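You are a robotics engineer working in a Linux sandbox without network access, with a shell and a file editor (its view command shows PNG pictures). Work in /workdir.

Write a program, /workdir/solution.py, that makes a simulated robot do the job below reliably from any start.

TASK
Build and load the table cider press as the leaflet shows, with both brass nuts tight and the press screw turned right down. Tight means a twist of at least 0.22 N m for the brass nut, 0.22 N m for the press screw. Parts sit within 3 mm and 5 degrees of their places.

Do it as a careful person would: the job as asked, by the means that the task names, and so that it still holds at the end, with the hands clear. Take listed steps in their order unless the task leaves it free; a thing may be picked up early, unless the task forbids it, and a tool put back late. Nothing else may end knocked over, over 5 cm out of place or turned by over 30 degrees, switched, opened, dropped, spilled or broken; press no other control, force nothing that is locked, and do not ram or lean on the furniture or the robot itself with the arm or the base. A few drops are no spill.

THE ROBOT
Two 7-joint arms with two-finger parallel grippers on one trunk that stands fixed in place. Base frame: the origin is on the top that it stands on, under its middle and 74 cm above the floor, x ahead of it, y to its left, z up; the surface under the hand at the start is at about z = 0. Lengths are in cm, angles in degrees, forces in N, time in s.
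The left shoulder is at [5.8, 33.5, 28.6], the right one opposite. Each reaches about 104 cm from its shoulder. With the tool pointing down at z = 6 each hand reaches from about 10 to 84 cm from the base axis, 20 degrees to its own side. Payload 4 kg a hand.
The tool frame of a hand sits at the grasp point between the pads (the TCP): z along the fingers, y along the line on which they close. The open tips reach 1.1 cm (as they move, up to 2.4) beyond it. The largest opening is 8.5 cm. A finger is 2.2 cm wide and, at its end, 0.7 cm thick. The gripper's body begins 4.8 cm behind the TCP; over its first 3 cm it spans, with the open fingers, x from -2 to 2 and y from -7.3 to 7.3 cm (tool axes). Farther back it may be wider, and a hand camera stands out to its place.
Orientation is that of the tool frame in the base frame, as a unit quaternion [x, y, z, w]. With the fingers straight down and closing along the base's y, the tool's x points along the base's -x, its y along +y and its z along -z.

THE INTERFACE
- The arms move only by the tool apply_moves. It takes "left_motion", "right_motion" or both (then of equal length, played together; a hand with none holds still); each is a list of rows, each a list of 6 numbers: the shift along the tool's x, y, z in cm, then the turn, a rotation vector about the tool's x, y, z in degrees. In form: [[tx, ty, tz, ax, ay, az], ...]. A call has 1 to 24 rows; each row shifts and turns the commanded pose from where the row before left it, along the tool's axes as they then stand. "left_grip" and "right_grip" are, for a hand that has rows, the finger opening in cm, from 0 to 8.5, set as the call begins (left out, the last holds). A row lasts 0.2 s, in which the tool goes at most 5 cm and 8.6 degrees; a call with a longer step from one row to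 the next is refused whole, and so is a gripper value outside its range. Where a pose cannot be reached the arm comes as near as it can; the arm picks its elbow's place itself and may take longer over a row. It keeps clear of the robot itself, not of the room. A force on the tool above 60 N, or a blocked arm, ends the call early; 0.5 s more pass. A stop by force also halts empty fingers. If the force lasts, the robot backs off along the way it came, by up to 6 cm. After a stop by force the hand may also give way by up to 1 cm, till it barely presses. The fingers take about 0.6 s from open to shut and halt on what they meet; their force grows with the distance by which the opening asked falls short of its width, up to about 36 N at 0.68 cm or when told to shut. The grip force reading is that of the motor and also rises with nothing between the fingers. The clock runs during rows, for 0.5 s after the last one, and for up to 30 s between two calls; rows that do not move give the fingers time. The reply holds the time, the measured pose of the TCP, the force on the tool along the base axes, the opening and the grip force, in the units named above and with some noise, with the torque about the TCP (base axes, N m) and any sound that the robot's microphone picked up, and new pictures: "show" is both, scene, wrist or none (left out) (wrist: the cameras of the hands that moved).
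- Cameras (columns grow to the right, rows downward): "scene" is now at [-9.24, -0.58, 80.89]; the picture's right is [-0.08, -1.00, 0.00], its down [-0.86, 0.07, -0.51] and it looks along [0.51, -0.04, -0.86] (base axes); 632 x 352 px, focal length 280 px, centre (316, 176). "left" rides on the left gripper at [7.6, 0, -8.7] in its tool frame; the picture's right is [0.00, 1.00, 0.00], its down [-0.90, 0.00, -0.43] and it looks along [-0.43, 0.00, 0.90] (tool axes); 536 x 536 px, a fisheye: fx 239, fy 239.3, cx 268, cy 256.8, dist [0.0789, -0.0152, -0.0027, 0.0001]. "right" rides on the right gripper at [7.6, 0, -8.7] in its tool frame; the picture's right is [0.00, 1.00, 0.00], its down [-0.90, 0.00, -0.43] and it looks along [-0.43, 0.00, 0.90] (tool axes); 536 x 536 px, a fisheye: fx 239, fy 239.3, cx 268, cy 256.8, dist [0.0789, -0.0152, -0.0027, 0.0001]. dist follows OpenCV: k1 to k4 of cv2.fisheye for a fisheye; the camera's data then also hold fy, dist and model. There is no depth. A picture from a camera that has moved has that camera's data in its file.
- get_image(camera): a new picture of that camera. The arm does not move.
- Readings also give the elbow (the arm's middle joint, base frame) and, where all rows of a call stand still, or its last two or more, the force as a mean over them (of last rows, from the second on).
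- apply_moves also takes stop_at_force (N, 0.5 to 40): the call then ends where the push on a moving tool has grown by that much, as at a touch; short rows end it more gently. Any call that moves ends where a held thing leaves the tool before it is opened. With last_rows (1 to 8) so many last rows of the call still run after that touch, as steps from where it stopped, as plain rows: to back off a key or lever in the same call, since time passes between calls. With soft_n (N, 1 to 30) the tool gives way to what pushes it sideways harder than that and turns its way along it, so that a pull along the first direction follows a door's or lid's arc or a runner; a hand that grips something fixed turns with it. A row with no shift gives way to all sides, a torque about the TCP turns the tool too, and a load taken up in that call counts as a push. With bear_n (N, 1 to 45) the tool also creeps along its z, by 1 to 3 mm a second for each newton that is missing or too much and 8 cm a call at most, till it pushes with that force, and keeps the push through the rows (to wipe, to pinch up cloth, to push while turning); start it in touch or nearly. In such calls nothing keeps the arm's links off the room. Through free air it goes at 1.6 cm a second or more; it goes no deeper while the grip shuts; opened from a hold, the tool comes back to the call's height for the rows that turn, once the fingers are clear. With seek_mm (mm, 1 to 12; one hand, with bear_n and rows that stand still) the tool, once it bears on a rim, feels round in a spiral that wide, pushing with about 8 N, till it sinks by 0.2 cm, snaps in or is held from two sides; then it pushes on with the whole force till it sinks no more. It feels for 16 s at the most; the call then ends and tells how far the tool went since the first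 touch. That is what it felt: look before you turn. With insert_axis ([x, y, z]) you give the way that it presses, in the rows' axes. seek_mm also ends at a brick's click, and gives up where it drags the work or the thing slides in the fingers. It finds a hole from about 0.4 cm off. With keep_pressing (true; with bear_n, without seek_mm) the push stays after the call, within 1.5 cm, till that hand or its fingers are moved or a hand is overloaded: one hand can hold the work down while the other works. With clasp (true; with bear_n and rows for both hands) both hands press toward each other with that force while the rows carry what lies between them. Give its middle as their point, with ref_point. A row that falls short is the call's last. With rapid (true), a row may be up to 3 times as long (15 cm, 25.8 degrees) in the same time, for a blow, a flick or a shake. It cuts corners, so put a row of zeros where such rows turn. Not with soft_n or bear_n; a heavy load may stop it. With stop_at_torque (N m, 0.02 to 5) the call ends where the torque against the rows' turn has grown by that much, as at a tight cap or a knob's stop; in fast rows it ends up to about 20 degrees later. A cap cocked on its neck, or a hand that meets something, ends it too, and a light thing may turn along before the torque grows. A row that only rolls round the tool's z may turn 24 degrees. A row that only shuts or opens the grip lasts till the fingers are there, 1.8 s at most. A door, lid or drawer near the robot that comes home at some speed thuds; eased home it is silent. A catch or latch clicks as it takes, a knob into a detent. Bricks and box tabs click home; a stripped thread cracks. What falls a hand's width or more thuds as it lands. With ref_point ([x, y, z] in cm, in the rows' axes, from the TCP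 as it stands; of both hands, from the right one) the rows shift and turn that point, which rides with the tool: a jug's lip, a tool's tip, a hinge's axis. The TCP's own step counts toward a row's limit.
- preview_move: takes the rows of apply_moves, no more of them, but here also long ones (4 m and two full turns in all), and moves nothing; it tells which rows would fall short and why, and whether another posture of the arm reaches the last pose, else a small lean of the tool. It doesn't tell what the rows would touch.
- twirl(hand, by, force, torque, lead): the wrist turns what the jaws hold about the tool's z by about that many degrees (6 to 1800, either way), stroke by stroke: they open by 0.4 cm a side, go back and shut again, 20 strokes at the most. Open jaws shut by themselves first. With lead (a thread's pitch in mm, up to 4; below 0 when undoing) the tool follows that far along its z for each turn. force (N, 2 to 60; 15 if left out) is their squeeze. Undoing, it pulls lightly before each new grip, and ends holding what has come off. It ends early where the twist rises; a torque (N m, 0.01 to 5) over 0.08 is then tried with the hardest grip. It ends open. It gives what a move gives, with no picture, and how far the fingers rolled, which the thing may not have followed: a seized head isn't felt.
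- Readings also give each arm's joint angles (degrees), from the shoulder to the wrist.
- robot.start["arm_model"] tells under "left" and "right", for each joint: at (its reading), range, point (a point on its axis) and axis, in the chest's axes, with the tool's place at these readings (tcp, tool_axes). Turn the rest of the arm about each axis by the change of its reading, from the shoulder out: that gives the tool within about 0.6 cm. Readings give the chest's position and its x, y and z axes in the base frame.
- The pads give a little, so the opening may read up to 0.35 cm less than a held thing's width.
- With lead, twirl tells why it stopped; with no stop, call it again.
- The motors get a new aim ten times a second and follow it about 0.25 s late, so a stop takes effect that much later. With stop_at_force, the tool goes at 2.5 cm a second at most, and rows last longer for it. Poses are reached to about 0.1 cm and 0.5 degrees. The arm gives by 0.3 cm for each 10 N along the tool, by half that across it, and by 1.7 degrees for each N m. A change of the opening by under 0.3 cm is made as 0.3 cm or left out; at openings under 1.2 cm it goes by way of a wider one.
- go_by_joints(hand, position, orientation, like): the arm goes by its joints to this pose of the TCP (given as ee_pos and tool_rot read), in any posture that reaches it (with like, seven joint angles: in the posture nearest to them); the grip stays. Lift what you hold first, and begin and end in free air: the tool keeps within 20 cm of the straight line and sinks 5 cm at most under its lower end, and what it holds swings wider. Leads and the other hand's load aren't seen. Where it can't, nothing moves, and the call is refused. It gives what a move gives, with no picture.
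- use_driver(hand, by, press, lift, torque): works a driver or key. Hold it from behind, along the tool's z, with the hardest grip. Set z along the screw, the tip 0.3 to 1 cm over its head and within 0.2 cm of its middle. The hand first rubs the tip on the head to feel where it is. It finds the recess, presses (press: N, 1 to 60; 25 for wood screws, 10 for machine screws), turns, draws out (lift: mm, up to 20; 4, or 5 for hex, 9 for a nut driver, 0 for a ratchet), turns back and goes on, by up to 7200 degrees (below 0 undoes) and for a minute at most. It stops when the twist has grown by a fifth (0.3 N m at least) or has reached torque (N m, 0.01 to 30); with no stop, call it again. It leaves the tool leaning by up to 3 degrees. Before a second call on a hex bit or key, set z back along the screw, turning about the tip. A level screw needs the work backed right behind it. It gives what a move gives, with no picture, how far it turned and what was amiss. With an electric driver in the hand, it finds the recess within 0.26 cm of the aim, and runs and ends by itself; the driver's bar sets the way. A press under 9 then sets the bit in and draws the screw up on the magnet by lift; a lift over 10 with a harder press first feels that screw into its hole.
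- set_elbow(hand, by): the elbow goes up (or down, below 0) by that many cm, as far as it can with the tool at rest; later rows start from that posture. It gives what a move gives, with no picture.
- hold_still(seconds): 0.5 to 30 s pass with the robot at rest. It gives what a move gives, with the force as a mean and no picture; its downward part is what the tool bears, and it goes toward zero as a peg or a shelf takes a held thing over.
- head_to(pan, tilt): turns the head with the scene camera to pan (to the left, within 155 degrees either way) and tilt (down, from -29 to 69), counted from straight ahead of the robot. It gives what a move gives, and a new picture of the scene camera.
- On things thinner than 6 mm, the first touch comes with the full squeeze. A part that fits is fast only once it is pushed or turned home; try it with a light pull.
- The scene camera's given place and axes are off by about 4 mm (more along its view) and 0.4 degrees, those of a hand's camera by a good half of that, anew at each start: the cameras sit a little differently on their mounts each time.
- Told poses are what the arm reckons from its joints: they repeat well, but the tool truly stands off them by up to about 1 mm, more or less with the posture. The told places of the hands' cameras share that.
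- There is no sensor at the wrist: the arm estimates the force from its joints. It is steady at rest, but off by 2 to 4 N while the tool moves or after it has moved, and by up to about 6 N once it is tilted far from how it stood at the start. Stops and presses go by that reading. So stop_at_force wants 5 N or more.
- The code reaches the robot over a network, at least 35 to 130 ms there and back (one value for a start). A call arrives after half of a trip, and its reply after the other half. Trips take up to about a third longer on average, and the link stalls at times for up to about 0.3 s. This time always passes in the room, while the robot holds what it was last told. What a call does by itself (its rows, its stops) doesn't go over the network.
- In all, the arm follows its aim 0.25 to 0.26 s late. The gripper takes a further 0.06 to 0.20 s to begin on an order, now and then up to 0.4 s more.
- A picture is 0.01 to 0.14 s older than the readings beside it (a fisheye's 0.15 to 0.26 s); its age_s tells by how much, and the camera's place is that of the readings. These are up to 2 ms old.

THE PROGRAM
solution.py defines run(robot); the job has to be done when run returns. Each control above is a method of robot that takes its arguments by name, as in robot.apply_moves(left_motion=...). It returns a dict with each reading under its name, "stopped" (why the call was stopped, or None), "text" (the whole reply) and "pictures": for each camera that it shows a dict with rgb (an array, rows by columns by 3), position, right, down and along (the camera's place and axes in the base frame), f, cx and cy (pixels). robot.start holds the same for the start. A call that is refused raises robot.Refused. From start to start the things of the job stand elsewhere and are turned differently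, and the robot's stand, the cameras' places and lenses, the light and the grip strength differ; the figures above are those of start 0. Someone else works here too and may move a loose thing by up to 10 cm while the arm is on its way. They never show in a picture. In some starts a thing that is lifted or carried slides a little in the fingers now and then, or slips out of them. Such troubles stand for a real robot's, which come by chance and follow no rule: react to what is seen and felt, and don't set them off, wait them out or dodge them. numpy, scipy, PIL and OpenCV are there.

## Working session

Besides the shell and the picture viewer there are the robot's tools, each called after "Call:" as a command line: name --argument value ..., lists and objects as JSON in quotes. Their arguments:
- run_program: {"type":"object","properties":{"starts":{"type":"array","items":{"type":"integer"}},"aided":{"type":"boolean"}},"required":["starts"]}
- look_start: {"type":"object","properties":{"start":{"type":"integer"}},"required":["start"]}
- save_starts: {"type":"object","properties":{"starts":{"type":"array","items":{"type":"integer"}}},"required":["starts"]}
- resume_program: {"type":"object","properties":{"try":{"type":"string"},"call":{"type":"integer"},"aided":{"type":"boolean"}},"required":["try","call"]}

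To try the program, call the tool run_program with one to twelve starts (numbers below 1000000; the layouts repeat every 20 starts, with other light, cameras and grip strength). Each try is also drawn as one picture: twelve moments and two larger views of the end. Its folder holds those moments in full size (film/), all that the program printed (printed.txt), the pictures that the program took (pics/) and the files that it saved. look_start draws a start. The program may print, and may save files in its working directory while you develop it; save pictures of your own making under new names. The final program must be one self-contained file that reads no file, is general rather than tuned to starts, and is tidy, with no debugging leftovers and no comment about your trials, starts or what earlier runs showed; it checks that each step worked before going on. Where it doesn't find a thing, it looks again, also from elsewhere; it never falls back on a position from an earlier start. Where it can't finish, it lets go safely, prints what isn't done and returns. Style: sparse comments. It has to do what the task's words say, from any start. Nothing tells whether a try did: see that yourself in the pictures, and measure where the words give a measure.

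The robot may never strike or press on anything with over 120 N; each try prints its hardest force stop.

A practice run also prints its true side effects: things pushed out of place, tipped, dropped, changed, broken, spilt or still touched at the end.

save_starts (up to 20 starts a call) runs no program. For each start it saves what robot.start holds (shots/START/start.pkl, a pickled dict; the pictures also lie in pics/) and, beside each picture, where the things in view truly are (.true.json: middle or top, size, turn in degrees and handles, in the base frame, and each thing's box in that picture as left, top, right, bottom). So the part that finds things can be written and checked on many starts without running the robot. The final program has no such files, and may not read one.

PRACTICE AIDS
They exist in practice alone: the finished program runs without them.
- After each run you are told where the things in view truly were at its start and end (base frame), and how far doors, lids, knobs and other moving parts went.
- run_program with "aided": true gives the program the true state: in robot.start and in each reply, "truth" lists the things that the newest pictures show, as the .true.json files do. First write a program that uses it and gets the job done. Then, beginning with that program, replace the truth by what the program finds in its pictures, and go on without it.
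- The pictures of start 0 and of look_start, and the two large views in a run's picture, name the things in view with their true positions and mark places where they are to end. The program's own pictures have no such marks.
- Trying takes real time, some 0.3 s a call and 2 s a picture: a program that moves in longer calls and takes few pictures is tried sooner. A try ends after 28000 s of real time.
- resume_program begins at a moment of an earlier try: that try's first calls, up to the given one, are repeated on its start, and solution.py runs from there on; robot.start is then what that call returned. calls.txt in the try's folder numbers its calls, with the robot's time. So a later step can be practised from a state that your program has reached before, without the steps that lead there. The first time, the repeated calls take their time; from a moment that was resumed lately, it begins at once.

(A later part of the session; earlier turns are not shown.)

```bash
cd /workdir && cat src/30_vision.py
```

```text
# ---------------------------------------------------------------- pictures

TONES = {  # ranges of log(red / green), log(green / blue) and log(brightness)
    'red': [(0.5, 3), (-0.3, 0.6), (3, 6)],
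    'black': [(-0.15, 0.25), (-0.15, 0.25), (0, 4.5)],
    'wood': [(0.17, 0.6), (0.28, 0.8), (4, 5.4)],
    'pale': [(0, 0.31), (0.19, 0.6), (4.7, 6)],
    'teal': [(-0.3, -0.04), (-0.15, 0.2), (4.3, 5.5)],
    'brass': [(-0.02, 0.65), (0.65, 2), (3.3, 6)],
    'steel': [(-0.02, 0.28), (-0.1, 0.33), (3, 6)],
    'white': [(-0.03, 0.15), (-0.1, 0.15), (5, 6)],
}


def likeness(rgb, colour):
    r, g, b = np.moveaxis(np.log(rgb.clip(0) + 10), -1, 0)
    miss, glare = 0, (rgb[..., 1] - 235).clip(0) / 30
    for tone, (low, high), slack in zip((r - g, g - b, (r + g + b) / 3), TONES[colour], (0.035, 0.05 + glare, 0.2)):
        miss = miss + ((tone - tone.clip(low, high)) / slack) ** 2
    return np.exp(-miss / 2)


def edge_field(rgb, faint):
    """Edge strength from 0 to 1 as a complex number whose angle is twice that of the gradient."""
    light = cv2.blur(rgb.mean(-1), (5, 5)) + 40
    slope = (cv2.Scharr(rgb, -1, 1, 0) + 1j * cv2.Scharr(rgb, -1, 0, 1)) / (32 * light[..., None])
    return ((slope ** 2).sum(-1) / ((abs(slope) ** 2).sum(-1) + faint ** 2)).astype(np.complex64)


def sample(image, uv, how=cv2.INTER_LINEAR):
    flat = np.nan_to_num(uv).reshape(-1, 2).astype(np.float32)
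    grid = np.resize(flat, (len(flat) // 512 + 1, 512, 2))
    return cv2.remap(image, grid, None, how).reshape(-1, *image.shape[2:])[:len(flat)].reshape(
        uv.shape[:-1] + image.shape[2:])


class View:
    """A picture. For a hand's camera, mount is that hand's correction of the camera's place, shared by its views."""

    def __init__(self, picture, mount=None, tool=None, opening=0):
        u, _, v = np.linalg.svd(np.column_stack([picture[k] for k in ('right', 'down', 'along')]))
        self.told = pose(picture['position'], Rotation.from_matrix(u @ v).as_rotvec(degrees=True))
        self.mount = np.zeros(6) if mount is None else mount
        self.focal = picture['f'] + 1j * picture.get('fy', picture['f'])
        self.centre, self.bulge = picture['cx'] + 1j * picture['cy'], picture.get('dist')
        self.rgb = cv2.GaussianBlur(np.asarray(picture['rgb'], np.float32), (0, 0), 0.6)
        self.field = edge_field(cv2.GaussianBlur(self.rgb, (0, 0), 0.7), 0.03).view(np.float32).reshape(
            *self.rgb.shape[:2], 2)
        clear = np.ones(self.rgb.shape[:2], np.uint8)
        if tool is not None:
            clear = cv2.circle(0 * clear, (round(picture['cx']), round(picture['cy'])), round(1.14 * picture['f']), 1, -1)
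            for corners in finger_outlines(opening):
                cv2.fillConvexPoly(clear, cv2.convexHull(self.project(carry(tool, corners)).astype(np.int32)), 0)
        self.clear = cv2.erode(clear, np.ones((7, 7), np.uint8), borderValue=0)
        self.strange = np.ones_like(clear)

    @property
    def frame(self):
        return self.told @ pose(self.mount[:3], self.mount[3:])

    def project(self, points):
        frame = self.frame
        x, y, z = np.moveaxis((points - at(frame)) @ frame[:3, :3], -1, 0)
        scale = 1 / np.maximum(z, 1e-3)
        if self.bulge is not None:
            out = np.hypot(x, y) + 1e-9
            angle = np.arctan2(out, z)
            scale = angle * np.polyval([*self.bulge[::-1], 1], angle * angle) / out
        return np.stack([x * scale * self.focal.real + self.centre.real,
                         y * scale * self.focal.imag + self.centre.imag], -1)

    def shows(self, uv):
        return sample(self.clear, uv, cv2.INTER_NEAREST) > 0

    def trace(self, shape, T):
        """Edge points of a shape at one pose or many, their pixels, their normals there, and which are in view."""
        points, directions, facing = shape.seen_from(carry(inverse(T), at(self.frame)[None])[..., 0, :])
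        uv = self.project(carry(T, points))
        along = self.project(carry(T, points + 0.02 * directions)) - uv
        return points, uv, unit(along[..., ::-1] * [1, -1]), facing & self.shows(uv)

    def open_edges(self, thing, solids):
        points, uv, normals, seen = self.trace(thing.shape, thing.T)
        seen[seen] = ~solids.hides(carry(thing.T, points[seen]), at(self.frame))
        return points[seen], uv[seen], normals[seen], seen

    def explain(self, things):
        """Strikes out the edges that known things account for."""
        solids = Solids(things)
        self.strange[:] = 1
        for thing in things:
            if isinstance(thing.shape, Shape):
                points, uv, normals, _ = self.open_edges(thing, solids)
                half = 0.5 * thing.shape.gap * self.focal.real / length(carry(thing.T, points) - at(self.frame))
                along = normals[:, ::-1] * [1, -1] * half[:, None]
                cv2.polylines(self.strange, np.int32(np.stack([uv - along, uv + along], 1).round()), False, 0, 2)

    def merit(self, shape, T, opened):
        _, uv, normals, seen = self.trace(shape, T)
        field = sample(self.field, uv).view(np.complex64)[..., 0]
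        return ((field * (normals @ [1, -1j]) ** 2).real * (seen & opened)).sum(-1)

    def tints(self, thing, solids):
        """How well the thing's open upper faces have their colours."""
        points, normals = carry(thing.T, thing.shape.patches[:, 0]), thing.shape.patches[:, 1] @ thing.T[:3, :3].T
        uv, eye = self.project(points), at(self.frame)
        facing = ((unit(eye - points) * normals).sum(-1) > 0.3) & (normals[:, 2] > 0.5)
        seen = facing & self.shows(uv) & ~solids.hides(points, eye)
        rgb, colours = sample(self.rgb, uv[seen]), thing.shape.colours[seen]
        return [likeness(rgb[colours == colour], colour) for colour in set(colours)]

    def nearest_edges(self, uv, normals, reach):
        """Offset in pixels along each normal to the best edge within reach, and that edge's strength from 0 to 1."""
        steps = np.arange(-reach - 1.5, reach + 1.6, 0.5)
        line = uv[:, None] + steps[:, None] * normals[:, None]
        sides = [sample(self.rgb, line + k * normals[:, None, ::-1] * [1, -1], cv2.INTER_CUBIC) for k in (-1, 0, 1)]
        profile = sum(sides) / 3
        slope = length(profile[:, 2:] - profile[:, :-2])
        askew = length(sides[2] - sides[0])[:, 2:-2] / 2
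        peak = (slope[:, 1:-1] >= slope[:, 2:]) & (slope[:, 1:-1] > slope[:, :-2]) & (slope[:, 1:-1] > 1.5 * askew)
        merit = peak * np.sqrt(slope[:, 1:-1]) * np.exp(-0.5 * (steps[2:-2] / reach) ** 2)
        i, j = np.arange(len(uv)), merit.argmax(1)
        a, b, c = slope[i, j], slope[i, j + 1], slope[i, j + 2]
        contrast = (b / (profile[i, j + 2].mean(-1) + 40)) ** 2 * peak[i, j]
        return steps[j + 2] + (0.25 * (a - c) / np.minimum(a - 2 * b + c, -1e-6)).clip(-0.5, 0.5), \
            contrast / (contrast + 0.045 ** 2)


def about(T, pivot, x):
    """A pose changed by shifts and turns in a pivot's frame."""
    return pivot @ pose(x[..., :3], x[..., 3:]) @ inverse(pivot) @ T


def search(thing, views, others, spread, pivot=None, tries=1000):
    """Moves the thing to where its edges lie best, within a spread of shifts and turns."""
    pivot = pose(thing.middle) if pivot is None else pivot
    solids = Solids(others + [thing])
    opened = [view.open_edges(thing, solids)[3] for view in views]
    random = np.random.default_rng(1)
    best = np.zeros((1, 6))
    for share, count in ((1, tries), (0.3, tries // 2), (0.1, tries // 4)):
        x = np.vstack([best, best[np.arange(count) % len(best)] + random.uniform(-share, share, (count, 6)) * spread])
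        merit = sum(view.merit(thing.shape, about(thing.T, pivot, x), seen) for view, seen in zip(views, opened))
        best = x[np.argsort(-merit)[:8]]
    thing.T = about(thing.T, pivot, best[0])


def fit(thing, views, others, spread, pivot=None, reaches=(3, 2, 1.5, 1), calibrate=False):
    """Draws the thing's edges onto those in the pictures; spread tells how far it may be from where it is now.
    With calibrate, the mount of the views is corrected too."""
    pivot = pose(thing.middle) if pivot is None else pivot
    start, x = thing.T, np.r_[np.zeros(6), views[0].mount]
    stiffness = 1 / np.r_[np.maximum(spread, 1e-4), [0.25 if calibrate else 1e-4] * 6] ** 2
    for reach in reaches:
        solids = Solids(others + [thing])
        slopes, offsets, weights = [], [], []
        for view in views:
            points, uv, normals, _ = view.open_edges(thing, solids)
            points = carry(thing.T, points)
            offset, strength = view.nearest_edges(uv, normals, reach)
            pull = np.stack([((view.project(points + 0.01 * e) - uv) * normals).sum(-1) for e in np.eye(3)], -1) / 0.01
            slopes.append(np.hstack([sign * slope @ T[:3, :3] for sign, T in ((1, pivot), (-1, view.frame))
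                                     for slope in (pull, np.radians(np.cross(points - at(T), pull)))]))
            offsets.append(offset)
            weights.append(strength)
        J, offset, strength = np.vstack(slopes), np.concatenate(offsets), np.concatenate(weights)
        known = x * np.repeat([1, calibrate], 6)
        step = np.zeros(12)
        for tolerance in (1.5, 0.7, 0.4, 0.3):
            weight = strength / (1 + ((offset - J @ step) / (tolerance * reach)) ** 2) ** 2
            step = np.linalg.solve(J.T * weight @ J + np.diag(stiffness), J.T * weight @ offset - stiffness * known)
        x += step
        thing.T = about(start, pivot, x[:6])
        if calibrate:
            views[0].mount[:] = x[6:]


def proof(thing, views, others, new=False):
    """How well the pictures bear out the thing, from 0 to 1, or None if they show too little of it.
    Edges of all directions have to be there, and those of a new thing must not be known ones."""
    solids = Solids(others + [thing])
    scores, counts, tints = [], [], [[0.5]]
    for view in views:
        _, uv, normals, _ = view.open_edges(thing, solids)
        offset, strength = view.nearest_edges(uv, normals, 1.5)
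        one, other = [sample(view.rgb, uv + (offset[:, None] + side) * normals) for side in (-2.5, 2.5)]
        step = (length(one - other) / ((one + other).mean(-1) / 2 + 40)) ** 2
        found = np.sqrt(strength) * step / (step + 0.1 ** 2) * np.exp(-(offset / 1.2) ** 4)
        if new:
            found *= sample(view.strange, uv + offset[:, None] * normals, cv2.INTER_NEAREST)
        weights = (normals @ heading(np.arange(0, 180, 15))[:, :2].T) ** 6
        mean = found.sum() / (len(found) + 1)
        scores.append(np.sqrt(mean * ((found @ weights + 2 * mean) / (weights.sum(0) + 2)).min()))
        counts.append(len(found))
        tints += view.tints(thing, solids)
    if sum(counts) < 0.15 * len(thing.shape.edges):
        return None
    return np.average(scores, weights=counts) * np.interp(np.concatenate(tints).mean(), [0, 0.5], [0.3, 1])


def best_views(views, place, count=5):
    shown = [view for view in views if view.shows(view.project(place[None]))[0]]
    return sorted(shown, key=lambda view: length((at(view.frame) - place) * [1.5, 1.5, 1]))[:count]


class Map:
    """The pictures laid over one another on a level plane, where things at that height come out sharp."""

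    def __init__(self, views, height, scale, colours, region):
        self.corner, self.scale = np.r_[region[0] - region[1], height], scale
        count = int(2 * region[1] * scale)
        coarse = (np.arange(count // 4) * 4 + 1.5) / scale
        points = self.corner + np.stack(np.broadcast_arrays(coarse, coarse[:, None], 0), -1)
        size = (count // 4 * 4,) * 2
        self.field, self.tints, total = 0, dict.fromkeys(colours, 0), 1e-3
        for view in views:
            ray = points - at(view.frame)
            uv = view.project(points).astype(np.float32)
            weight = view.shows(uv) * (30 / length(ray)) ** 2 * unit(ray)[..., 2].clip(max=0) ** 4
            weight = cv2.resize(cv2.erode(weight.astype(np.float32), np.ones((3, 3))), size)
            soft = cv2.GaussianBlur(view.rgb, (0, 0), max(0.1, view.focal.real / abs(ray[0, 0, 2]) / scale / 2.5))
            rgb, strange = [cv2.remap(image, cv2.resize(uv, size), None, cv2.INTER_LINEAR) for image in (soft, view.strange)]
            self.field = self.field + weight * strange * edge_field(rgb, 0.04)
            for colour in colours:
                self.tints[colour] = self.tints[colour] + weight * likeness(rgb, colour)
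            total = total + weight
        total += 0.03
        self.field = self.field / total
        self.tints = {colour: (tint / total).astype(np.float32) for colour, tint in self.tints.items()}

    def place(self, pixels):
        return self.corner + np.insert(np.asarray(pixels, float), 2, 0, -1) / self.scale

    def spread(self, image, points, weights):
        """The weighted sum of the image at these offsets from each pixel."""
        cells = np.round(points[:, :2] * self.scale).astype(int)
        edge = abs(cells).max()
        kernel = np.zeros((2 * edge + 1,) * 2, np.float32)
        np.add.at(kernel, (cells[:, 1] + edge, cells[:, 0] + edge), weights)
        return cv2.filter2D(image, -1, kernel, borderType=cv2.BORDER_CONSTANT)


def likely_poses(shape, rest, floor, views, region):
    """Poses of a shape that rests in a given way on a floor, by matching its look from above."""
    hull = carry(rest, shape.hull)
    rest = moved(rest, [*-(hull.min(0) + hull.max(0))[:2] / 2, floor - hull[:, 2].min()])
    alone, eye = Solids([Thing(shape, rest)]), 500 * UP
    points, directions, seen = shape.seen_from(carry(inverse(rest), eye[None])[0])
    points, directions = carry(rest, points), directions @ rest[:3, :3].T
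    seen &= ~alone.hides(points, eye) & (abs(directions[:, 2]) < 0.7)
    height = np.median(points[seen, 2])
    seen &= abs(points[:, 2] - height) < 2.5
    points, normals = points[seen], unit(directions[seen, :2]) @ [-1j, 1]
    patches = carry(rest, shape.patches[:, 0])
    up = (shape.patches[:, 1] @ rest[2, :3] > 0.5) & ~alone.hides(patches, eye) & (abs(patches[:, 2] - height) < 3.5)
    patches, colours = patches[up], shape.colours[up]
    size = length(points[:, :2]).max()
    scale = np.clip(20 / size, 1, 5)
    plan = Map(views, height, scale, set(colours), region)
    field = cv2.GaussianBlur(np.stack([plan.field.real, plan.field.imag], -1), (0, 0), 0.7)
    period = 360 / shape.turns if shape.turns else 1
    if lean(rest) > 1:
        period = 180 if shape is STAVE else 360
    yaws = np.linspace(0, period, int(np.radians(period) * size * scale / 2) + 1, endpoint=False)
    scores = []
    for yaw in yaws:
        wanted = (normals * np.exp(1j * np.radians(yaw))) ** 2 / len(normals)
        outline = carry(spin(yaw), points)
        edges = plan.spread(field[..., 0], outline, wanted.real) + plan.spread(field[..., 1], outline, wanted.imag)
        tint = sum(plan.spread(plan.tints[c], carry(spin(yaw), patches[colours == c]), 1 / (colours == c).sum())
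                   for c in plan.tints) / len(plan.tints)
        scores.append(edges * (0.4 + tint))
    best, which = np.max(scores, 0), np.argmax(scores, 0)
    peaks = np.argwhere((best == cv2.dilate(best, np.ones((7, 7)))) & (best > 0.1))
    peaks = peaks[np.argsort(-best[tuple(peaks.T)])[:60]]
    return [level(plan.place(p[::-1]) * [1, 1, 0], yaws[which[tuple(p)]]) @ rest for p in peaks]
```

```bash
cd /workdir && cat src/40_world.py && cat dev.py t5.py
```

```text
# ---------------------------------------------------------------- what stands where

TABLE = Obstacle([Block(400, 400, -10, 0)])
MAST = Obstacle([Drum(4.3, 0, 5), Drum(3, 5, 80), Block(10, 5, 10, 16, x=2.5)])
COLUMN = Obstacle([Drum(4.6, 0, 22), Drum(6, 22, 36)])
SURE, LIKELY = 0.47, 0.3
trust = operator.attrgetter('trust')


def floors_for(shape):
    return [STICK_TOP] * (shape is WASHER) + [MAT_TOP] + [0] * (shape in PARTS)


class World:
    def __init__(self, shoulders):
        self.things = [Thing(TABLE, pose()), Thing(MAST, pose())] + [Thing(COLUMN, pose(p * [1, 1, 0])) for p in shoulders]
        self.ghosts = []

    def all(self, shape):
        return [thing for thing in self.things if thing.shape is shape]

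    def loose(self, shape):
        return [thing for thing in self.all(shape) if not thing.seated]

    def missing(self, shapes):
        return [shape for shape in shapes if sum(thing.trust >= SURE for thing in self.all(shape)) < shape.count]

    def without(self, *things):
        return [thing for thing in self.things if thing not in things]

    def floor(self, points):
        """The height of the mat or the table under the points."""
        on_mat = [(abs(carry(inverse(mat.T), points)) < MAT.hull.max(0))[..., :2].all(-1) for mat in self.all(MAT)]
        return MAT_TOP * on_mat[0] if on_mat else np.full(points.shape[:-1], MAT_TOP)

    def floors_under(self, thing):
        floors = set(self.floor(thing.hull))
        return list(floors) + [STICK_TOP] * (thing.shape is WASHER and MAT_TOP in floors)

    def taken(self, thing, least=0):
        """Whether much of the thing lies inside others that are trusted at least so much."""
        core = carry(thing.T, thing.shape.patches[:, 0] - 0.12 * thing.shape.patches[:, 1])
        others = [other for other in self.without(thing) if other.shape not in (TABLE, MAT) and other.trust >= least]
        return (Solids(others, bulk=True).distance(core) < 0.1).mean() > 0.4

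    def laid(self, thing):
        """The thing set flat on the nearest floor."""
        up, middle = thing.T[2, :3], pose(thing.shape.middle)
        i = abs(up).argmax()
        T = turned(thing.T @ middle, swing(axis(thing.T, i) * np.sign(up[i]), UP)) @ inverse(middle)
        rise = np.array(self.floors_under(thing)) - carry(T, thing.shape.hull)[:, 2].min()
        return Thing(thing.shape, raised(T, rise[abs(rise).argmin()]), flat=True)

    def refit(self, thing, views):
        """Corrects a known pose. Tells how well the views bear it out, or None if they hide the thing."""
        views, others = best_views(views, thing.middle), self.without(thing)
        if not views:
            return None
        fit(thing, views, others, [0.3, 0.3, 0, 0, 0, 4] if thing.flat else [0.1, 0.1, 0.04, 0.7, 0.7, 2])
        return proof(thing, views, others)

    def locate(self, thing, views, askew=False):
        """Corrects a rough pose, that may be far askew. Tells how well the views bear it out."""
        views, new = best_views(views, thing.middle), thing not in self.things
        others = [other for other in self.without(thing) if other.trust >= SURE]
        thing.flat, thing.trust = False, 0
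        if not views:
            return 0
        if askew or thing.shape is RING:
            spread = [0.4, 0.4, 0.4 * askew, 11 * askew, 11 * askew, 180 / thing.shape.turns if thing.shape.turns > 4 else 6]
            search(thing, views[:3], others, spread, thing.T @ pose(thing.shape.middle), 1000 if askew else 200)
        fit(thing, views, others, [0.3, 0.3, 0.2, 2, 2, 8], reaches=(4, 3, 2, 1.5, 1))
        thing.trust, flat = proof(thing, views, others, new) or 0, self.laid(thing)
        if thing.shape in FIXTURES or length(flat.hull - thing.hull).max() < 0.9:
            fit(flat, views, others, [0.3, 0.3, 0, 0, 0, 4])
            score = proof(flat, views, others, new) or 0
            if thing.shape in FIXTURES or score > thing.trust - 0.05:
                thing.T, thing.flat, thing.trust = flat.T, True, score
        return thing.trust

    def find(self, shape, views, region):
        """Adds those things of a shape that are missing and that the views show. Doubtful ones stand in for
        missing ones until those are found."""
        doubtful = []
        for rest, floor in itertools.product(shape.rests, floors_for(shape)):
            while self.missing([shape]) and self.scan(shape, rest, floor, views, region, doubtful):
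                pass
        if self.missing([shape]):
            doubtful = sorted([thing for thing in doubtful if not self.taken(thing)], key=trust)[::-1][:3]
            for thing in doubtful[:3 * (shape in PARTS)]:
                doubtful.append(Thing(shape, thing.T))
                self.locate(doubtful[-1], views, askew=True)
                doubtful[-1].trust -= 0.03
            for thing in sorted(doubtful, key=trust)[::-1]:
                ghost = any(kind is shape and length(place - thing.middle) < 2 for kind, place in self.ghosts)
                if thing.trust > LIKELY and not ghost and not self.taken(thing):
                    self.things.append(thing)
        keep = shape.count + bool(self.missing([shape]))
        self.things = self.without(*sorted(self.all(shape), key=trust)[:-keep])

    def scan(self, shape, rest, floor, views, region, doubtful):
        """Tries the likeliest places of one way to rest. Tells whether that gave a sure find."""
        sure = [thing for thing in self.things if thing.trust >= SURE]
        for view in views:
            view.explain(sure)
        failures, found = 0, False
        for T in likely_poses(shape, rest, floor, views, region):
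            thing = Thing(shape, T, trust=0)
            if failures > 3 or not self.missing([shape]):
                break
            if floor in self.floors_under(thing) and not self.taken(thing, SURE):
                if self.locate(thing, views) < SURE:
                    doubtful.append(thing)
                    failures += 1
                elif not self.taken(thing, SURE):
                    self.things.append(thing)
                    self.things = [other for other in self.things if other.trust >= SURE or not self.taken(other)]
                    found = True
        return found

    def find_mat(self, views, region):
        plan = Map(views, MAT_TOP, 2, ['teal'], region)
        inside = np.stack(np.broadcast_arrays(*np.ix_(*[np.arange(-half, half, 0.5) for half in MAT.hull.max(0)[:2]]), 0), -1)
        cover = np.array([plan.spread(plan.tints['teal'], carry(spin(yaw), inside.reshape(-1, 3)), 1) for yaw in range(180)])
        yaw, row, column = np.unravel_index(cover.argmax(), cover.shape)
        mat = Thing(MAT, level(plan.place([column, row]) * [1, 1, 0], yaw), flat=True)
        fit(mat, views, self.things, [0.5, 0.5, 0, 0, 0, 1], reaches=(6, 4, 3, 2))
        self.things.append(mat)

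    def fence_leaflet(self, views, region):
        """Puts walls round the large white sheet, as it shows on the table."""
        plan = Map(views, 0, 2, ['white'], region)
        pixels = np.argwhere(plan.tints['white'] > 0.4)
        pixels = pixels[Solids(self.without(*self.all(TABLE)), bulk=True).distance(plan.place(pixels[:, ::-1])) > 2]
        mask = np.zeros(plan.field.shape, np.uint8)
        mask[tuple(pixels.T)] = 1
        for how, size in (cv2.MORPH_OPEN, 2), (cv2.MORPH_CLOSE, 9), (cv2.MORPH_OPEN, 9):
            mask = cv2.morphologyEx(mask, how, np.ones((size, size)))
        outlines = cv2.findContours(mask, cv2.RETR_EXTERNAL, cv2.CHAIN_APPROX_SIMPLE)[0]
        for outline in sorted(outlines, key=cv2.contourArea)[-1:]:
            corners = plan.place(cv2.approxPolyDP(cv2.convexHull(outline), 2, True)[:, 0])
            for a, b in zip(corners, np.roll(corners, 1, 0)):
                wall = Obstacle([Block(0.1, 0.1, -1, 0)], bulk=[Block(length(b - a), 1, 0, 26)])
                self.things.append(Thing(wall, level((a + b) / 2, bearing(b - a))))
import glob,pickle,time,os
src=''.join(open(f).read() for f in sorted(glob.glob('/workdir/src/*.py')))
exec(compile(src,'/tmp/src_all.py','exec')); open('/tmp/src_all.py','w').write(src)
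from util import load,save,grid
np.set_printoptions(precision=2,suppress=True,linewidth=200)
def survey(k):
    S=load(glob.glob(f'/workdir/runs/0*_start{k}/survey.pkl')[0]); M={'left':np.zeros(6),'right':np.zeros(6)}
    V=[View(v[1],M[v[0]],v[2],v[3]) for v in S['views']]; T=S['start']['truth']
    w=[t for t in T if t['name']=='washer'][0]['centre']
    return S,V,M,T,np.array([w[0]+17.68,w[1]-41.68,1.2])
def overlay(view,things,k=3,crop=None,mask=False):
    im=view.rgb.copy()
    if mask: im[view.clear==0]+=(0,0,70)
    im=cv2.resize(im.clip(0,255).astype('u1'),None,fx=k,fy=k,interpolation=cv2.INTER_CUBIC); so=Solids(things)
    for t in things:
        if not hasattr(t.shape,'edges') or t.shape is MAT: continue
        for u in view.open_edges(t,so)[1]: cv2.circle(im,(int(round((u[0]+.5)*k-.5)),int(round((u[1]+.5)*k-.5))),1,(0,255,0),-1)
    if crop is not None:
        c=(view.project(np.array(crop[0],float))*k).astype(int); h=crop[1]//2; im=np.pad(im,((2000,2000),(2000,2000),(0,0)))[c[1]-h+2000:c[1]+h+2000,c[0]-h+2000:c[0]+h+2000]
    return im
def restore(k):
    M0,L=pickle.load(open(f'/tmp/w{k}.pkl','rb')); S,V,M,T,C=survey(k)
    for s in M: M[s][:]=M0[s]
    W=World([np.array([5.8,33.5,28.6]),np.array([5.8,-33.5,28.6])]); names={s.name:s for s in FIXTURES+PARTS+(MAT,)}
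    for n,Tm,fl,tr in L:
        if isinstance(n,str): t=Thing(names[n],Tm)
        else: o=Obstacle([Block(.1,.1,-1,0)]); o.bulk=n; t=Thing(o,Tm)
        t.flat=fl; t.trust=tr; W.things.append(t)
    return W,V,S,T,C
from dev import *
import sys
R=(np.array([48,-2]),58)
SH=[np.array([5.8,33.5,28.6]),np.array([5.8,-33.5,28.6])]
def build(k,verbose=True):
    S,V,M,T,C=survey(k); t0=time.time()
    W=World(SH); st=[View(p) for p in S['start']['pictures'].values()]
    W.find(BASE,st,R); b=W.all(BASE)
    print(k,'start base',[((at(x.T)-C).round(1),round(x.trust,2)) for x in b])
    for idx in ([0,1,2],[11,12,13]):
        b=Thing(BASE,level(C,135)); fit(b,[V[i] for i in idx],[],[1,1,0,0,0,3],reaches=(5,5,4,3,2,1.5,1),calibrate=True)
    W=World(SH); W.things.append(b); b.flat=True; tt=[]
    W.find_mat(V,R); W.fence_leaflet(V,R)
    for sh in (RING,HOOP,BAG,PLATE,BEAM,RACK,STAVE,HOLDER,NUT,WASHER,SCREW):
        t=time.time(); W.find(sh,V,R); tt.append(time.time()-t)
    print('   t',round(sum(tt)),'missing',[s.name for s in W.missing(FIXTURES+PARTS)],'notflat',[(t.shape.name,round(float(lean(t.T)))) for t in W.things if isinstance(t.shape,Shape) and not t.flat])
    for t in T:
        c=np.array(t['centre']); d=min(length(x.middle-c) for x in W.things if isinstance(x.shape,Shape))
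        if d>.3: print('   far',t['name'],c,round(d,2),t['tilt'])
    print('   doubt',*[f'{t.shape.name} {t.middle.round(1)} {t.trust:.2f};' for t in W.things if t.trust<SURE])
    return W,V,M
if __name__=='__main__':
    for k in map(int,sys.argv[1:]):
        W,V,M=build(k)
        pickle.dump((M,[(t.shape.name if isinstance(t.shape,Shape) else t.shape.bulk,t.T,t.flat,t.trust) for t in W.things[4:]]),open(f'/tmp/w{k}.pkl','wb'))
```

View /workdir/start0/pics/000_scene.png

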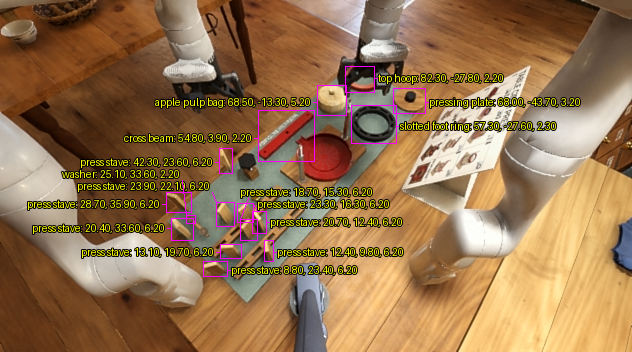

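```bash
cd /workdir && cat x7.py x8.py x9.py xl.py util.py; ls runs/012_start0 runs/011_start0; tail -30 runs/012_start0/printed.txt | cut -c1-400; tail -5 runs/012_start0/calls.txt | cut -c1-300; ls /tmp/w*.pkl
```

```text
import pickle,time
def plan(C):
    def cam(x,y,z,yaw): return np.array([x,y,z])-7.6*heading(yaw),yaw
    P=[('left',[32,42,36],-110,0,False)]
    P+=[('right',C+[0,0,28]-2*heading(y),y,0,True) for y in (170,60,-60)]
    P+=[('right',*cam(56,-22,28,-60),0,True),('right',*cam(68,-32,24,0),8,True),('right',*cam(68,-14,24,20),8,True),('right',*cam(24,-12,33,120),0,True),('right',[42,-42,38],90,0,False)]
    P+=[('left',*cam(26,30,32,-110),0,True),('left',*cam(14,14,32,-150),0,True),('left',*cam(20,0,32,-130),0,True),('left',*cam(34,16,32,-60),0,True)]
    P+=[('left',C+[0,0,28]-2*heading(y),y,0,True) for y in (-165,-45,75)]
    return P
def run(robot):
    t0=time.time()
    A={s:Arm(robot,s) for s in('left','right')}; out={'start':robot.start,'views':[]}
    tr=robot.start['truth']; out['log']=[]
    if isinstance(tr,dict): tr=tr.get('things') or [t for v in tr.values() for t in (v['things'] if isinstance(v,dict) else v)]
    w=[t for t in tr if t['name']=='washer']
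    b=w[0]['centre'] if w else (25.1,33.6)
    C=np.array([b[0]+17.68,b[1]-41.68,0])
    for k,(s,p,yaw,tilt,look) in enumerate(plan(C)):
        a=A[s]; g=down(p,yaw)@pitch(tilt); st=a.follow(a.sweep([at(a.aim),at(g)],g),look=look)
        if st or a.off(g): print('OFF',a.side,p,yaw,st,a.joints,a.posture(g))
        if look: out['views'].append((a.side,a.reading['pictures'][a.side],a.tool,a.opening,a.joints,a.posture(g)[0],a.reading.get('truth')))
        q=a.posture(g)[0]; el=a.shoulder+a.upper*(np.sin(np.radians(q[1]))*heading(q[0]*a.sense[0])+np.cos(np.radians(q[1]))*UP)
        d=length(el-a.reading[s+'_elbow']); log=[k,s,d,a.joints,q,a.reading['time']]
        if d>6:
            a.reading=robot.set_elbow(hand=s,by=20); log+=[length(el-a.reading[s+'_elbow']),a.joints,a.reading['time'],at(a.tool)-at(g),a.reading['text'][:300]]; a.trim(1)
        out['log'].append(log)
        if k==8: out['scene']=robot.get_image(camera='scene')['pictures']['scene']
    pickle.dump(out,open('survey.pkl','wb'))
    print('real',round(t0%10000),round(time.time()-t0),a.reading['time'])
def run(robot):
    a=Arm(robot,'left'); C=np.array([42.78,-8.08,0]); P=C+11*heading(135); N=np.array([30.97,14.41,0])
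    a.grip(4.6); go(a,down(N+26*UP,210)); go(a,down(N+12*UP,210)); shot(a,'n0'); a.line(down(N+3.75*UP,210),1.5); settle(a,down(N+3.75*UP,210)); a.grip(0); st(a,'nut')
    go(a,down(N+30*UP,210)); go(a,down(P+30*UP,100)); go(a,down(P+24.4*UP,100),step=1.5); settle(a,down(P+24.4*UP,100)); shot(a,'n1')
    a.line(down(P+22.8*UP,100),.15,stop_at_force=5); st(a,'touch'); shot(a,'n2')
    a.send([Z]*4,bear_n=6); st(a,'bear')
    for i in range(6):
        a.send([[0,0,0,0,0,-8]]*5 if i==0 else [[0,0,0,0,0,8]]*5,bear_n=6); st(a,'roll')
    shot(a,'n3')
    a.send([[0,0,-.05,0,0,0]]*6+[Z]*3,stop_at_force=6); st(a,'pull')
    a.send([Z]*3,bear_n=3); st(a,'bear')
    for i in range(2):
        a.reading=robot.twirl(hand='left',by=720,lead=1.25,torque=.3); st(a,'twirl'); a.trim(1); shot(a,'n%d'%(4+i))
def run(robot):
    a=Arm(robot,'left'); C=np.array([42.78,-8.08,0]); P=C+11*heading(135); N=np.array([30.97,14.41,0]); S=np.array([39.3,15.75,0])
    a.grip(4.6); go(a,down(N+26*UP,195)); go(a,down(N+12*UP,195)); a.line(down(N+3.75*UP,195),1.5); settle(a,down(N+3.75*UP,195)); a.grip(0); st(a,'nut')
    go(a,down(N+30*UP,210)); go(a,down(P+30*UP,120)); go(a,down(P+24.4*UP,120),step=1.5); settle(a,down(P+24.4*UP,120))
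    a.line(down(P+22.*UP,120),.15,stop_at_force=5); st(a,'touch')
    a.send([[0,0,0,0,0,12]]*24,bear_n=6); st(a,'roll')
    a.send([[0,0,-.05,0,0,0]]*6+[Z]*3,stop_at_force=6); st(a,'pull')
    a.send([Z]*3,bear_n=3); st(a,'bear')
    for i in range(3):
        a.reading=robot.twirl(hand='left',by=1800,lead=1.25,torque=.35); st(a,'twirl'); a.trim(1); shot(a,'n%d'%(4+i))
        if a.reading['stopped'] or 'fingers rolled: 1800' not in a.reading['text']: break
    a.reading=robot.twirl(hand='left',by=60,lead=1.25,torque=.35); st(a,'twirl'); a.trim(1)
    a.line(raised(a.aim,8)); shot(a,'n8')
    go(a,down(S+28*UP,188),grip=0); go(a,down(S+14*UP,188)); a.line(down(S+11*UP,188),.2,stop_at_force=5); a.send([Z]*3,bear_n=3); st(a,'top'); top=at(a.tool)[2]-2.42; a.trim(1)
    a.line(down(S+20*UP,188),grip=7); shot(a,'s0'); g=down(S+(top+.3)*UP,188); a.line(g,1.5); settle(a,g); shot(a,'s1'); a.grip(0); st(a,'screw')
    a.line(raised(g,6),1.5); a.line(down(S+32*UP,188)); shot(a,'s2'); z=top+.3-1.2+18.8
    go(a,down(C+32*UP,135)); g=down(C+(z+1.5)*UP,135); a.line(g,1.5); settle(a,g); shot(a,'s3')
    a.line(raised(g,-6),.2,stop_at_force=5); st(a,'touch'); shot(a,'s4')
    a.send([Z]*4,bear_n=6,seek_mm=4); st(a,'seek'); shot(a,'s5')
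    for i in range(2): a.send([[0,0,0,0,0,12]]*11,bear_n=6); st(a,'roll')
    a.send([[0,0,-.05,0,0,0]]*6+[Z]*3,stop_at_force=6); st(a,'pull'); held=a.reading['left_ft_force'][2]<-3
    a.send([Z]*3,bear_n=3); st(a,'bear'); shot(a,'s6')
    for i in range(3*held):
        a.reading=robot.twirl(hand='left',by=1800,lead=1.5,torque=.35); st(a,'twirl'); a.trim(1); shot(a,'s%d'%(7+i))
        if a.reading['stopped'] or 'fingers rolled: 1800' not in a.reading['text']: break

import pickle,time
np.set_printoptions(precision=2,suppress=True,linewidth=200)
def go(a,g,**k):
    s=a.follow(a.sweep([at(a.aim),at(g)],g),**k)
    if s or a.off(g): print('OFF',a.side,at(g),at(a.tool),s,a.joints)
def settle(a,g,n=4):
    for i in range(n):
        e=inverse(a.tool)@g
        if length(at(e))<.03 and length(turn_of(e))<.3: break
        a.send([np.r_[at(e),turn_of(e)],np.zeros(6),np.zeros(6)])
    e=inverse(a.tool)@g; a.aim=g; print('settle',i,at(e),turn_of(e))
def st(a,m):
    r=a.reading; s=a.side; t=r['text'].split('\n'); k=[x for x in t if not x.startswith(('left_','right_','time','chest','head','hardest','stops so','stopped')) and x]
    print(m,r['time'],at(a.tool),'yaw %.0f j7 %.0f'%(bearing(axis(a.tool,0)),a.joints[6]),'F',r[s+'_ft_force'],'T',r[s+'_ft_torque'],'o',a.opening,r['stopped'],k)
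def shot(a,n):
    a.send([np.zeros(6)]*3,show='wrist'); pickle.dump((a.reading['pictures'][a.side],a.reading['text'],a.tool,a.reading.get('truth')),open(n+'.pkl','wb'))
Z=np.zeros(6)
import numpy as np, cv2, pickle
def load(f): return pickle.load(open(f,'rb'))
def proj(p,P):
    d=np.asarray(P,float)-p['position']; x=d@p['right']; y=d@p['down']; z=d@p['along']
    if 'dist' not in p: return np.stack([x/z*p['f']+p['cx'],y/z*p['f']+p['cy']],-1)
    r=np.hypot(x,y)+1e-12; t=np.arctan2(r,z); k=p['dist']; t2=t*t
    td=t*(1+t2*(k[0]+t2*(k[1]+t2*(k[2]+t2*k[3]))))
    return np.stack([x/r*td*p['f']+p['cx'],y/r*td*p['fy']+p['cy']],-1)
def flat(p,fov=90,n=1200):
    g=(np.arange(n)-n/2)/(n/2)*np.tan(np.radians(fov/2)); X,Y=np.meshgrid(g,g)
    P=p['position']+p['along']+X[...,None]*p['right']+Y[...,None]*p['down']
    uv=proj(p,P).astype('f4'); return cv2.remap(p['rgb'],uv[...,0],uv[...,1],cv2.INTER_CUBIC)
def save(n,im): cv2.imwrite('/workdir/v/'+n+'.png',np.ascontiguousarray(im[...,::-1]))
def rays(p,uv):
    uv=np.asarray(uv,float)
    if 'dist' not in p:
        d=p['along']+((uv[...,0]-p['cx'])/p['f'])[...,None]*p['right']+((uv[...,1]-p['cy'])/p['f'])[...,None]*p['down']
        return d/np.linalg.norm(d,axis=-1,keepdims=True)
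    x=(uv[...,0]-p['cx'])/p['f']; y=(uv[...,1]-p['cy'])/p['fy']; td=np.hypot(x,y)+1e-12; t=td.copy(); k=p['dist']
    for _ in range(12):
        t2=t*t; t=td/(1+t2*(k[0]+t2*(k[1]+t2*(k[2]+t2*k[3]))))
    s=np.sin(t)/td
    return (x*s)[...,None]*p['right']+(y*s)[...,None]*p['down']+np.cos(t)[...,None]*p['along']
def hit(p,uv,z):
    d=rays(p,uv); return p['position']+d*((z-p['position'][2])/d[...,2])[...,None]
def tri(obs):
    M=np.zeros((3,3));b=np.zeros(3)
    for p,uv in obs:
        d=rays(p,uv); Q=np.eye(3)-np.outer(d,d); M+=Q; b+=Q@p['position']
    X=np.linalg.solve(M,b); return X.round(2),[np.round(proj(p,X)-uv,1) for p,uv in obs]
def plane(p,o,ex,ey,w,h,s):
    X,Y=np.meshgrid((np.arange(int(w*s))+.5)/s-w/2,h/2-(np.arange(int(h*s))+.5)/s)
    P=np.asarray(o,float)+X[...,None]*np.asarray(ex,float)+Y[...,None]*np.asarray(ey,float)
    uv=proj(p,P).astype('f4'); return cv2.remap(p['rgb'],uv[...,0],uv[...,1],cv2.INTER_CUBIC)
def top(p,c,z,w,s,yaw=0,h=None):
    a=np.radians(yaw); return plane(p,[c[0],c[1],z],[np.cos(a),np.sin(a),0],[-np.sin(a),np.cos(a),0],w,h or w,s)
def grid(ims,n):
    ims=list(ims)
    while len(ims)%n: ims.append(np.zeros_like(ims[0]))
    return np.vstack([np.hstack(ims[i:i+n]) for i in range(0,len(ims),n)])
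runs/011_start0:
calls.txt
film
film.png
n0.pkl
n1.pkl
n2.pkl
n3.pkl
n4.pkl
n5.pkl
pics
printed.txt
solution.py

runs/012_start0:
calls.txt
film
film.png
n4.pkl
n8.pkl
pics
printed.txt
s0.pkl
s1.pkl
s2.pkl
s3.pkl
s4.pkl
s5.pkl
s6.pkl
s7.pkl
solution.py
settle 1 [ 0.   -0.01 -0.01] [ 0.11  0.01 -0.07]
nut 176.3 [30.94 14.43  3.73] yaw -165 j7 110 F [-1.5, 0.0, 0.2] T [0.08, -0.23, -0.1] o 2.95 None ["left joints allow a turn about the tool's z of: [120.0, -360.0]"]
settle 2 [ 0.01 -0.03 -0.01] [ 0.1  -0.06 -0.  ]
touch 194.3 [35.06 -0.36 22.46] yaw 120 j7 -165 F [-0.9, 0.1, 0.7] T [-0.02, -0.19, -0.06] o 2.95 stopped in row 15 (left hand): the force on the tool changed by as much as was asked; the commanded pose now lies on the row's line, as far along as the tool got ["left joints allow a turn about the tool's z of: [360.0, -70.0]"]
roll 202.3 [35.08 -0.29 22.34] yaw -168 j7 92 F [-1.1, 1.7, 7.5] T [0.06, 0.1, 0.07] o 2.92 None ["left joints allow a turn about the tool's z of: [120.0, -350.0]"]
pull 204.7 [35.08 -0.29 22.34] yaw -168 j7 92 F [-0.3, 0.2, -0.1] T [0.02, 0.07, 0.01] o 2.92 None ["left joints allow a turn about the tool's z of: [120.0, -350.0]"]
bear 205.8 [35.08 -0.29 22.34] yaw -168 j7 92 F [-0.8, 1.1, 5.1] T [0.06, 0.07, 0.01] o 2.92 None ["left joints allow a turn about the tool's z of: [120.0, -350.0]"]
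twirl 265.5 [35.01 -0.28 22.19] yaw 92 j7 175 F [0.1, -0.3, 0.4] T [0.03, -0.05, -0.15] o 4.48 None ['fingers rolled: 820.0', 'strokes: 6']
twirl 279.7 [35.01 -0.33 22.17] yaw 93 j7 175 F [-0.9, -0.1, 0.9] T [0.02, -0.05, -0.15] o 4.48 None ['fingers rolled: 60.0', 'strokes: 1']
top 290.3 [39.25 15.68 12.89] yaw -172 j7 101 F [-2.6, 0.9, 3.1] T [-0.06, -0.09, 0.03] o 0.0 None ["left joints allow a turn about the tool's z of: [100.0, -360.0]"]
settle 3 [ 0.06  0.05 -0.04] [-0.24  0.21  0.02]
screw 303.4 [39.36 15.77 10.76] yaw -172 j7 99 F [-2.0, -0.5, 0.5] T [-0.17, -0.34, 0.03] o 5.56 None ["left joints allow a turn about the tool's z of: [100.0, -360.0]"]
settle 3 [-0.07  0.04 -0.02] [ 0.04  0.11 -0.18]
touch 319.8 [42.68 -8.08 28.04] yaw 135 j7 147 F [-0.6, -0.3, -0.8] T [-0.01, -0.03, -0.05] o 5.56 stopped in row 12 (left hand): the force on the tool changed by as much as was asked; the commanded pose now lies on the row's line, as far along as the tool got ["left joints allow a turn about the tool's z of: [30.0, -360.0]"]
seek 340.8 [43.06 -8.35 24.54] yaw 134 j7 148 F [-10.4, 9.6, 6.2] T [0.04, 0.04, 0.05] o 5.56 None ["left joints allow a turn about the tool's z of: [30.0, -360.0]", 'the left tool went since the first touch: [0.35, -0.22, -0.05]']
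roll 343.8 [43.34 -8.4  24.23] yaw 94 j7 176 F [-3.8, 3.1, -13.4] T [-0.2, -0.67, -0.2] o 5.36 None ['left hand out of reach, approached as far as the arm can: row 4 (row 4: joint 6, 7 at its end (1 is at the shoulder); short by 0.0 cm and 7.0 degrees)', "left joints allow a turn about the tool's z of: [0.0, -360.0]"]
roll 344.6 [43.35 -8.36 24.28] yaw 94 j7 174 F [-3.0, 3.9, -12.5] T [-0.04, -0.5, -0.15] o 5.36 None ['left hand out of reach, approached as far as the arm can: row 1 (row 1: joint 6, 7 at its end (1 is at the shoulder); short by 0.0 cm and 12.0 degrees)', "left joints allow a turn about the tool's z of: [0.0, -360.0]"]
pull 345.7 [43.39 -8.43 23.96] yaw 94 j7 175 F [-1.6, 2.4, -6.4] T [0.23, -0.22, 0.0] o 5.36 stopped in row 2 (left hand): the force on the tool changed by as much as was asked; the commanded pose now lies on the row's line, as far along as the tool got ["left joints allow a turn about the tool's z of: [0.0, -360.0]"]
bear 346.8 [43.41 -8.54 23.35] yaw 94 j7 175 F [1.1, 1.3, -3.6] T [0.34, -0.28, 0.1] o 5.36 None ["left joints allow a turn about the tool's z of: [0.0, -360.0]"]
twirl 365.4 [43.31 -7.96 23.02] yaw -87 j7 2 F [-1.5, 1.5, 0.8] T [0.01, -0.16, -0.07] o 0.0 the grip shut on nothing ['fingers rolled: 0.0', 'strokes: 0']
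167 345.7 s apply_moves
168 346.8 s apply_moves
169 348.0 s apply_moves
170 365.4 s twirl
171 366.6 s apply_moves
/tmp/w20.pkl
/tmp/w21.pkl
/tmp/w22.pkl
/tmp/w23.pkl
/tmp/w24.pkl
/tmp/w25.pkl
/tmp/w26.pkl
/tmp/w27.pkl
/tmp/w28.pkl
/tmp/w29.pkl
/tmp/w30.pkl
/tmp/w31.pkl
/tmp/w32.pkl
/tmp/w33.pkl
/tmp/w34.pkl
/tmp/w35.pkl
```

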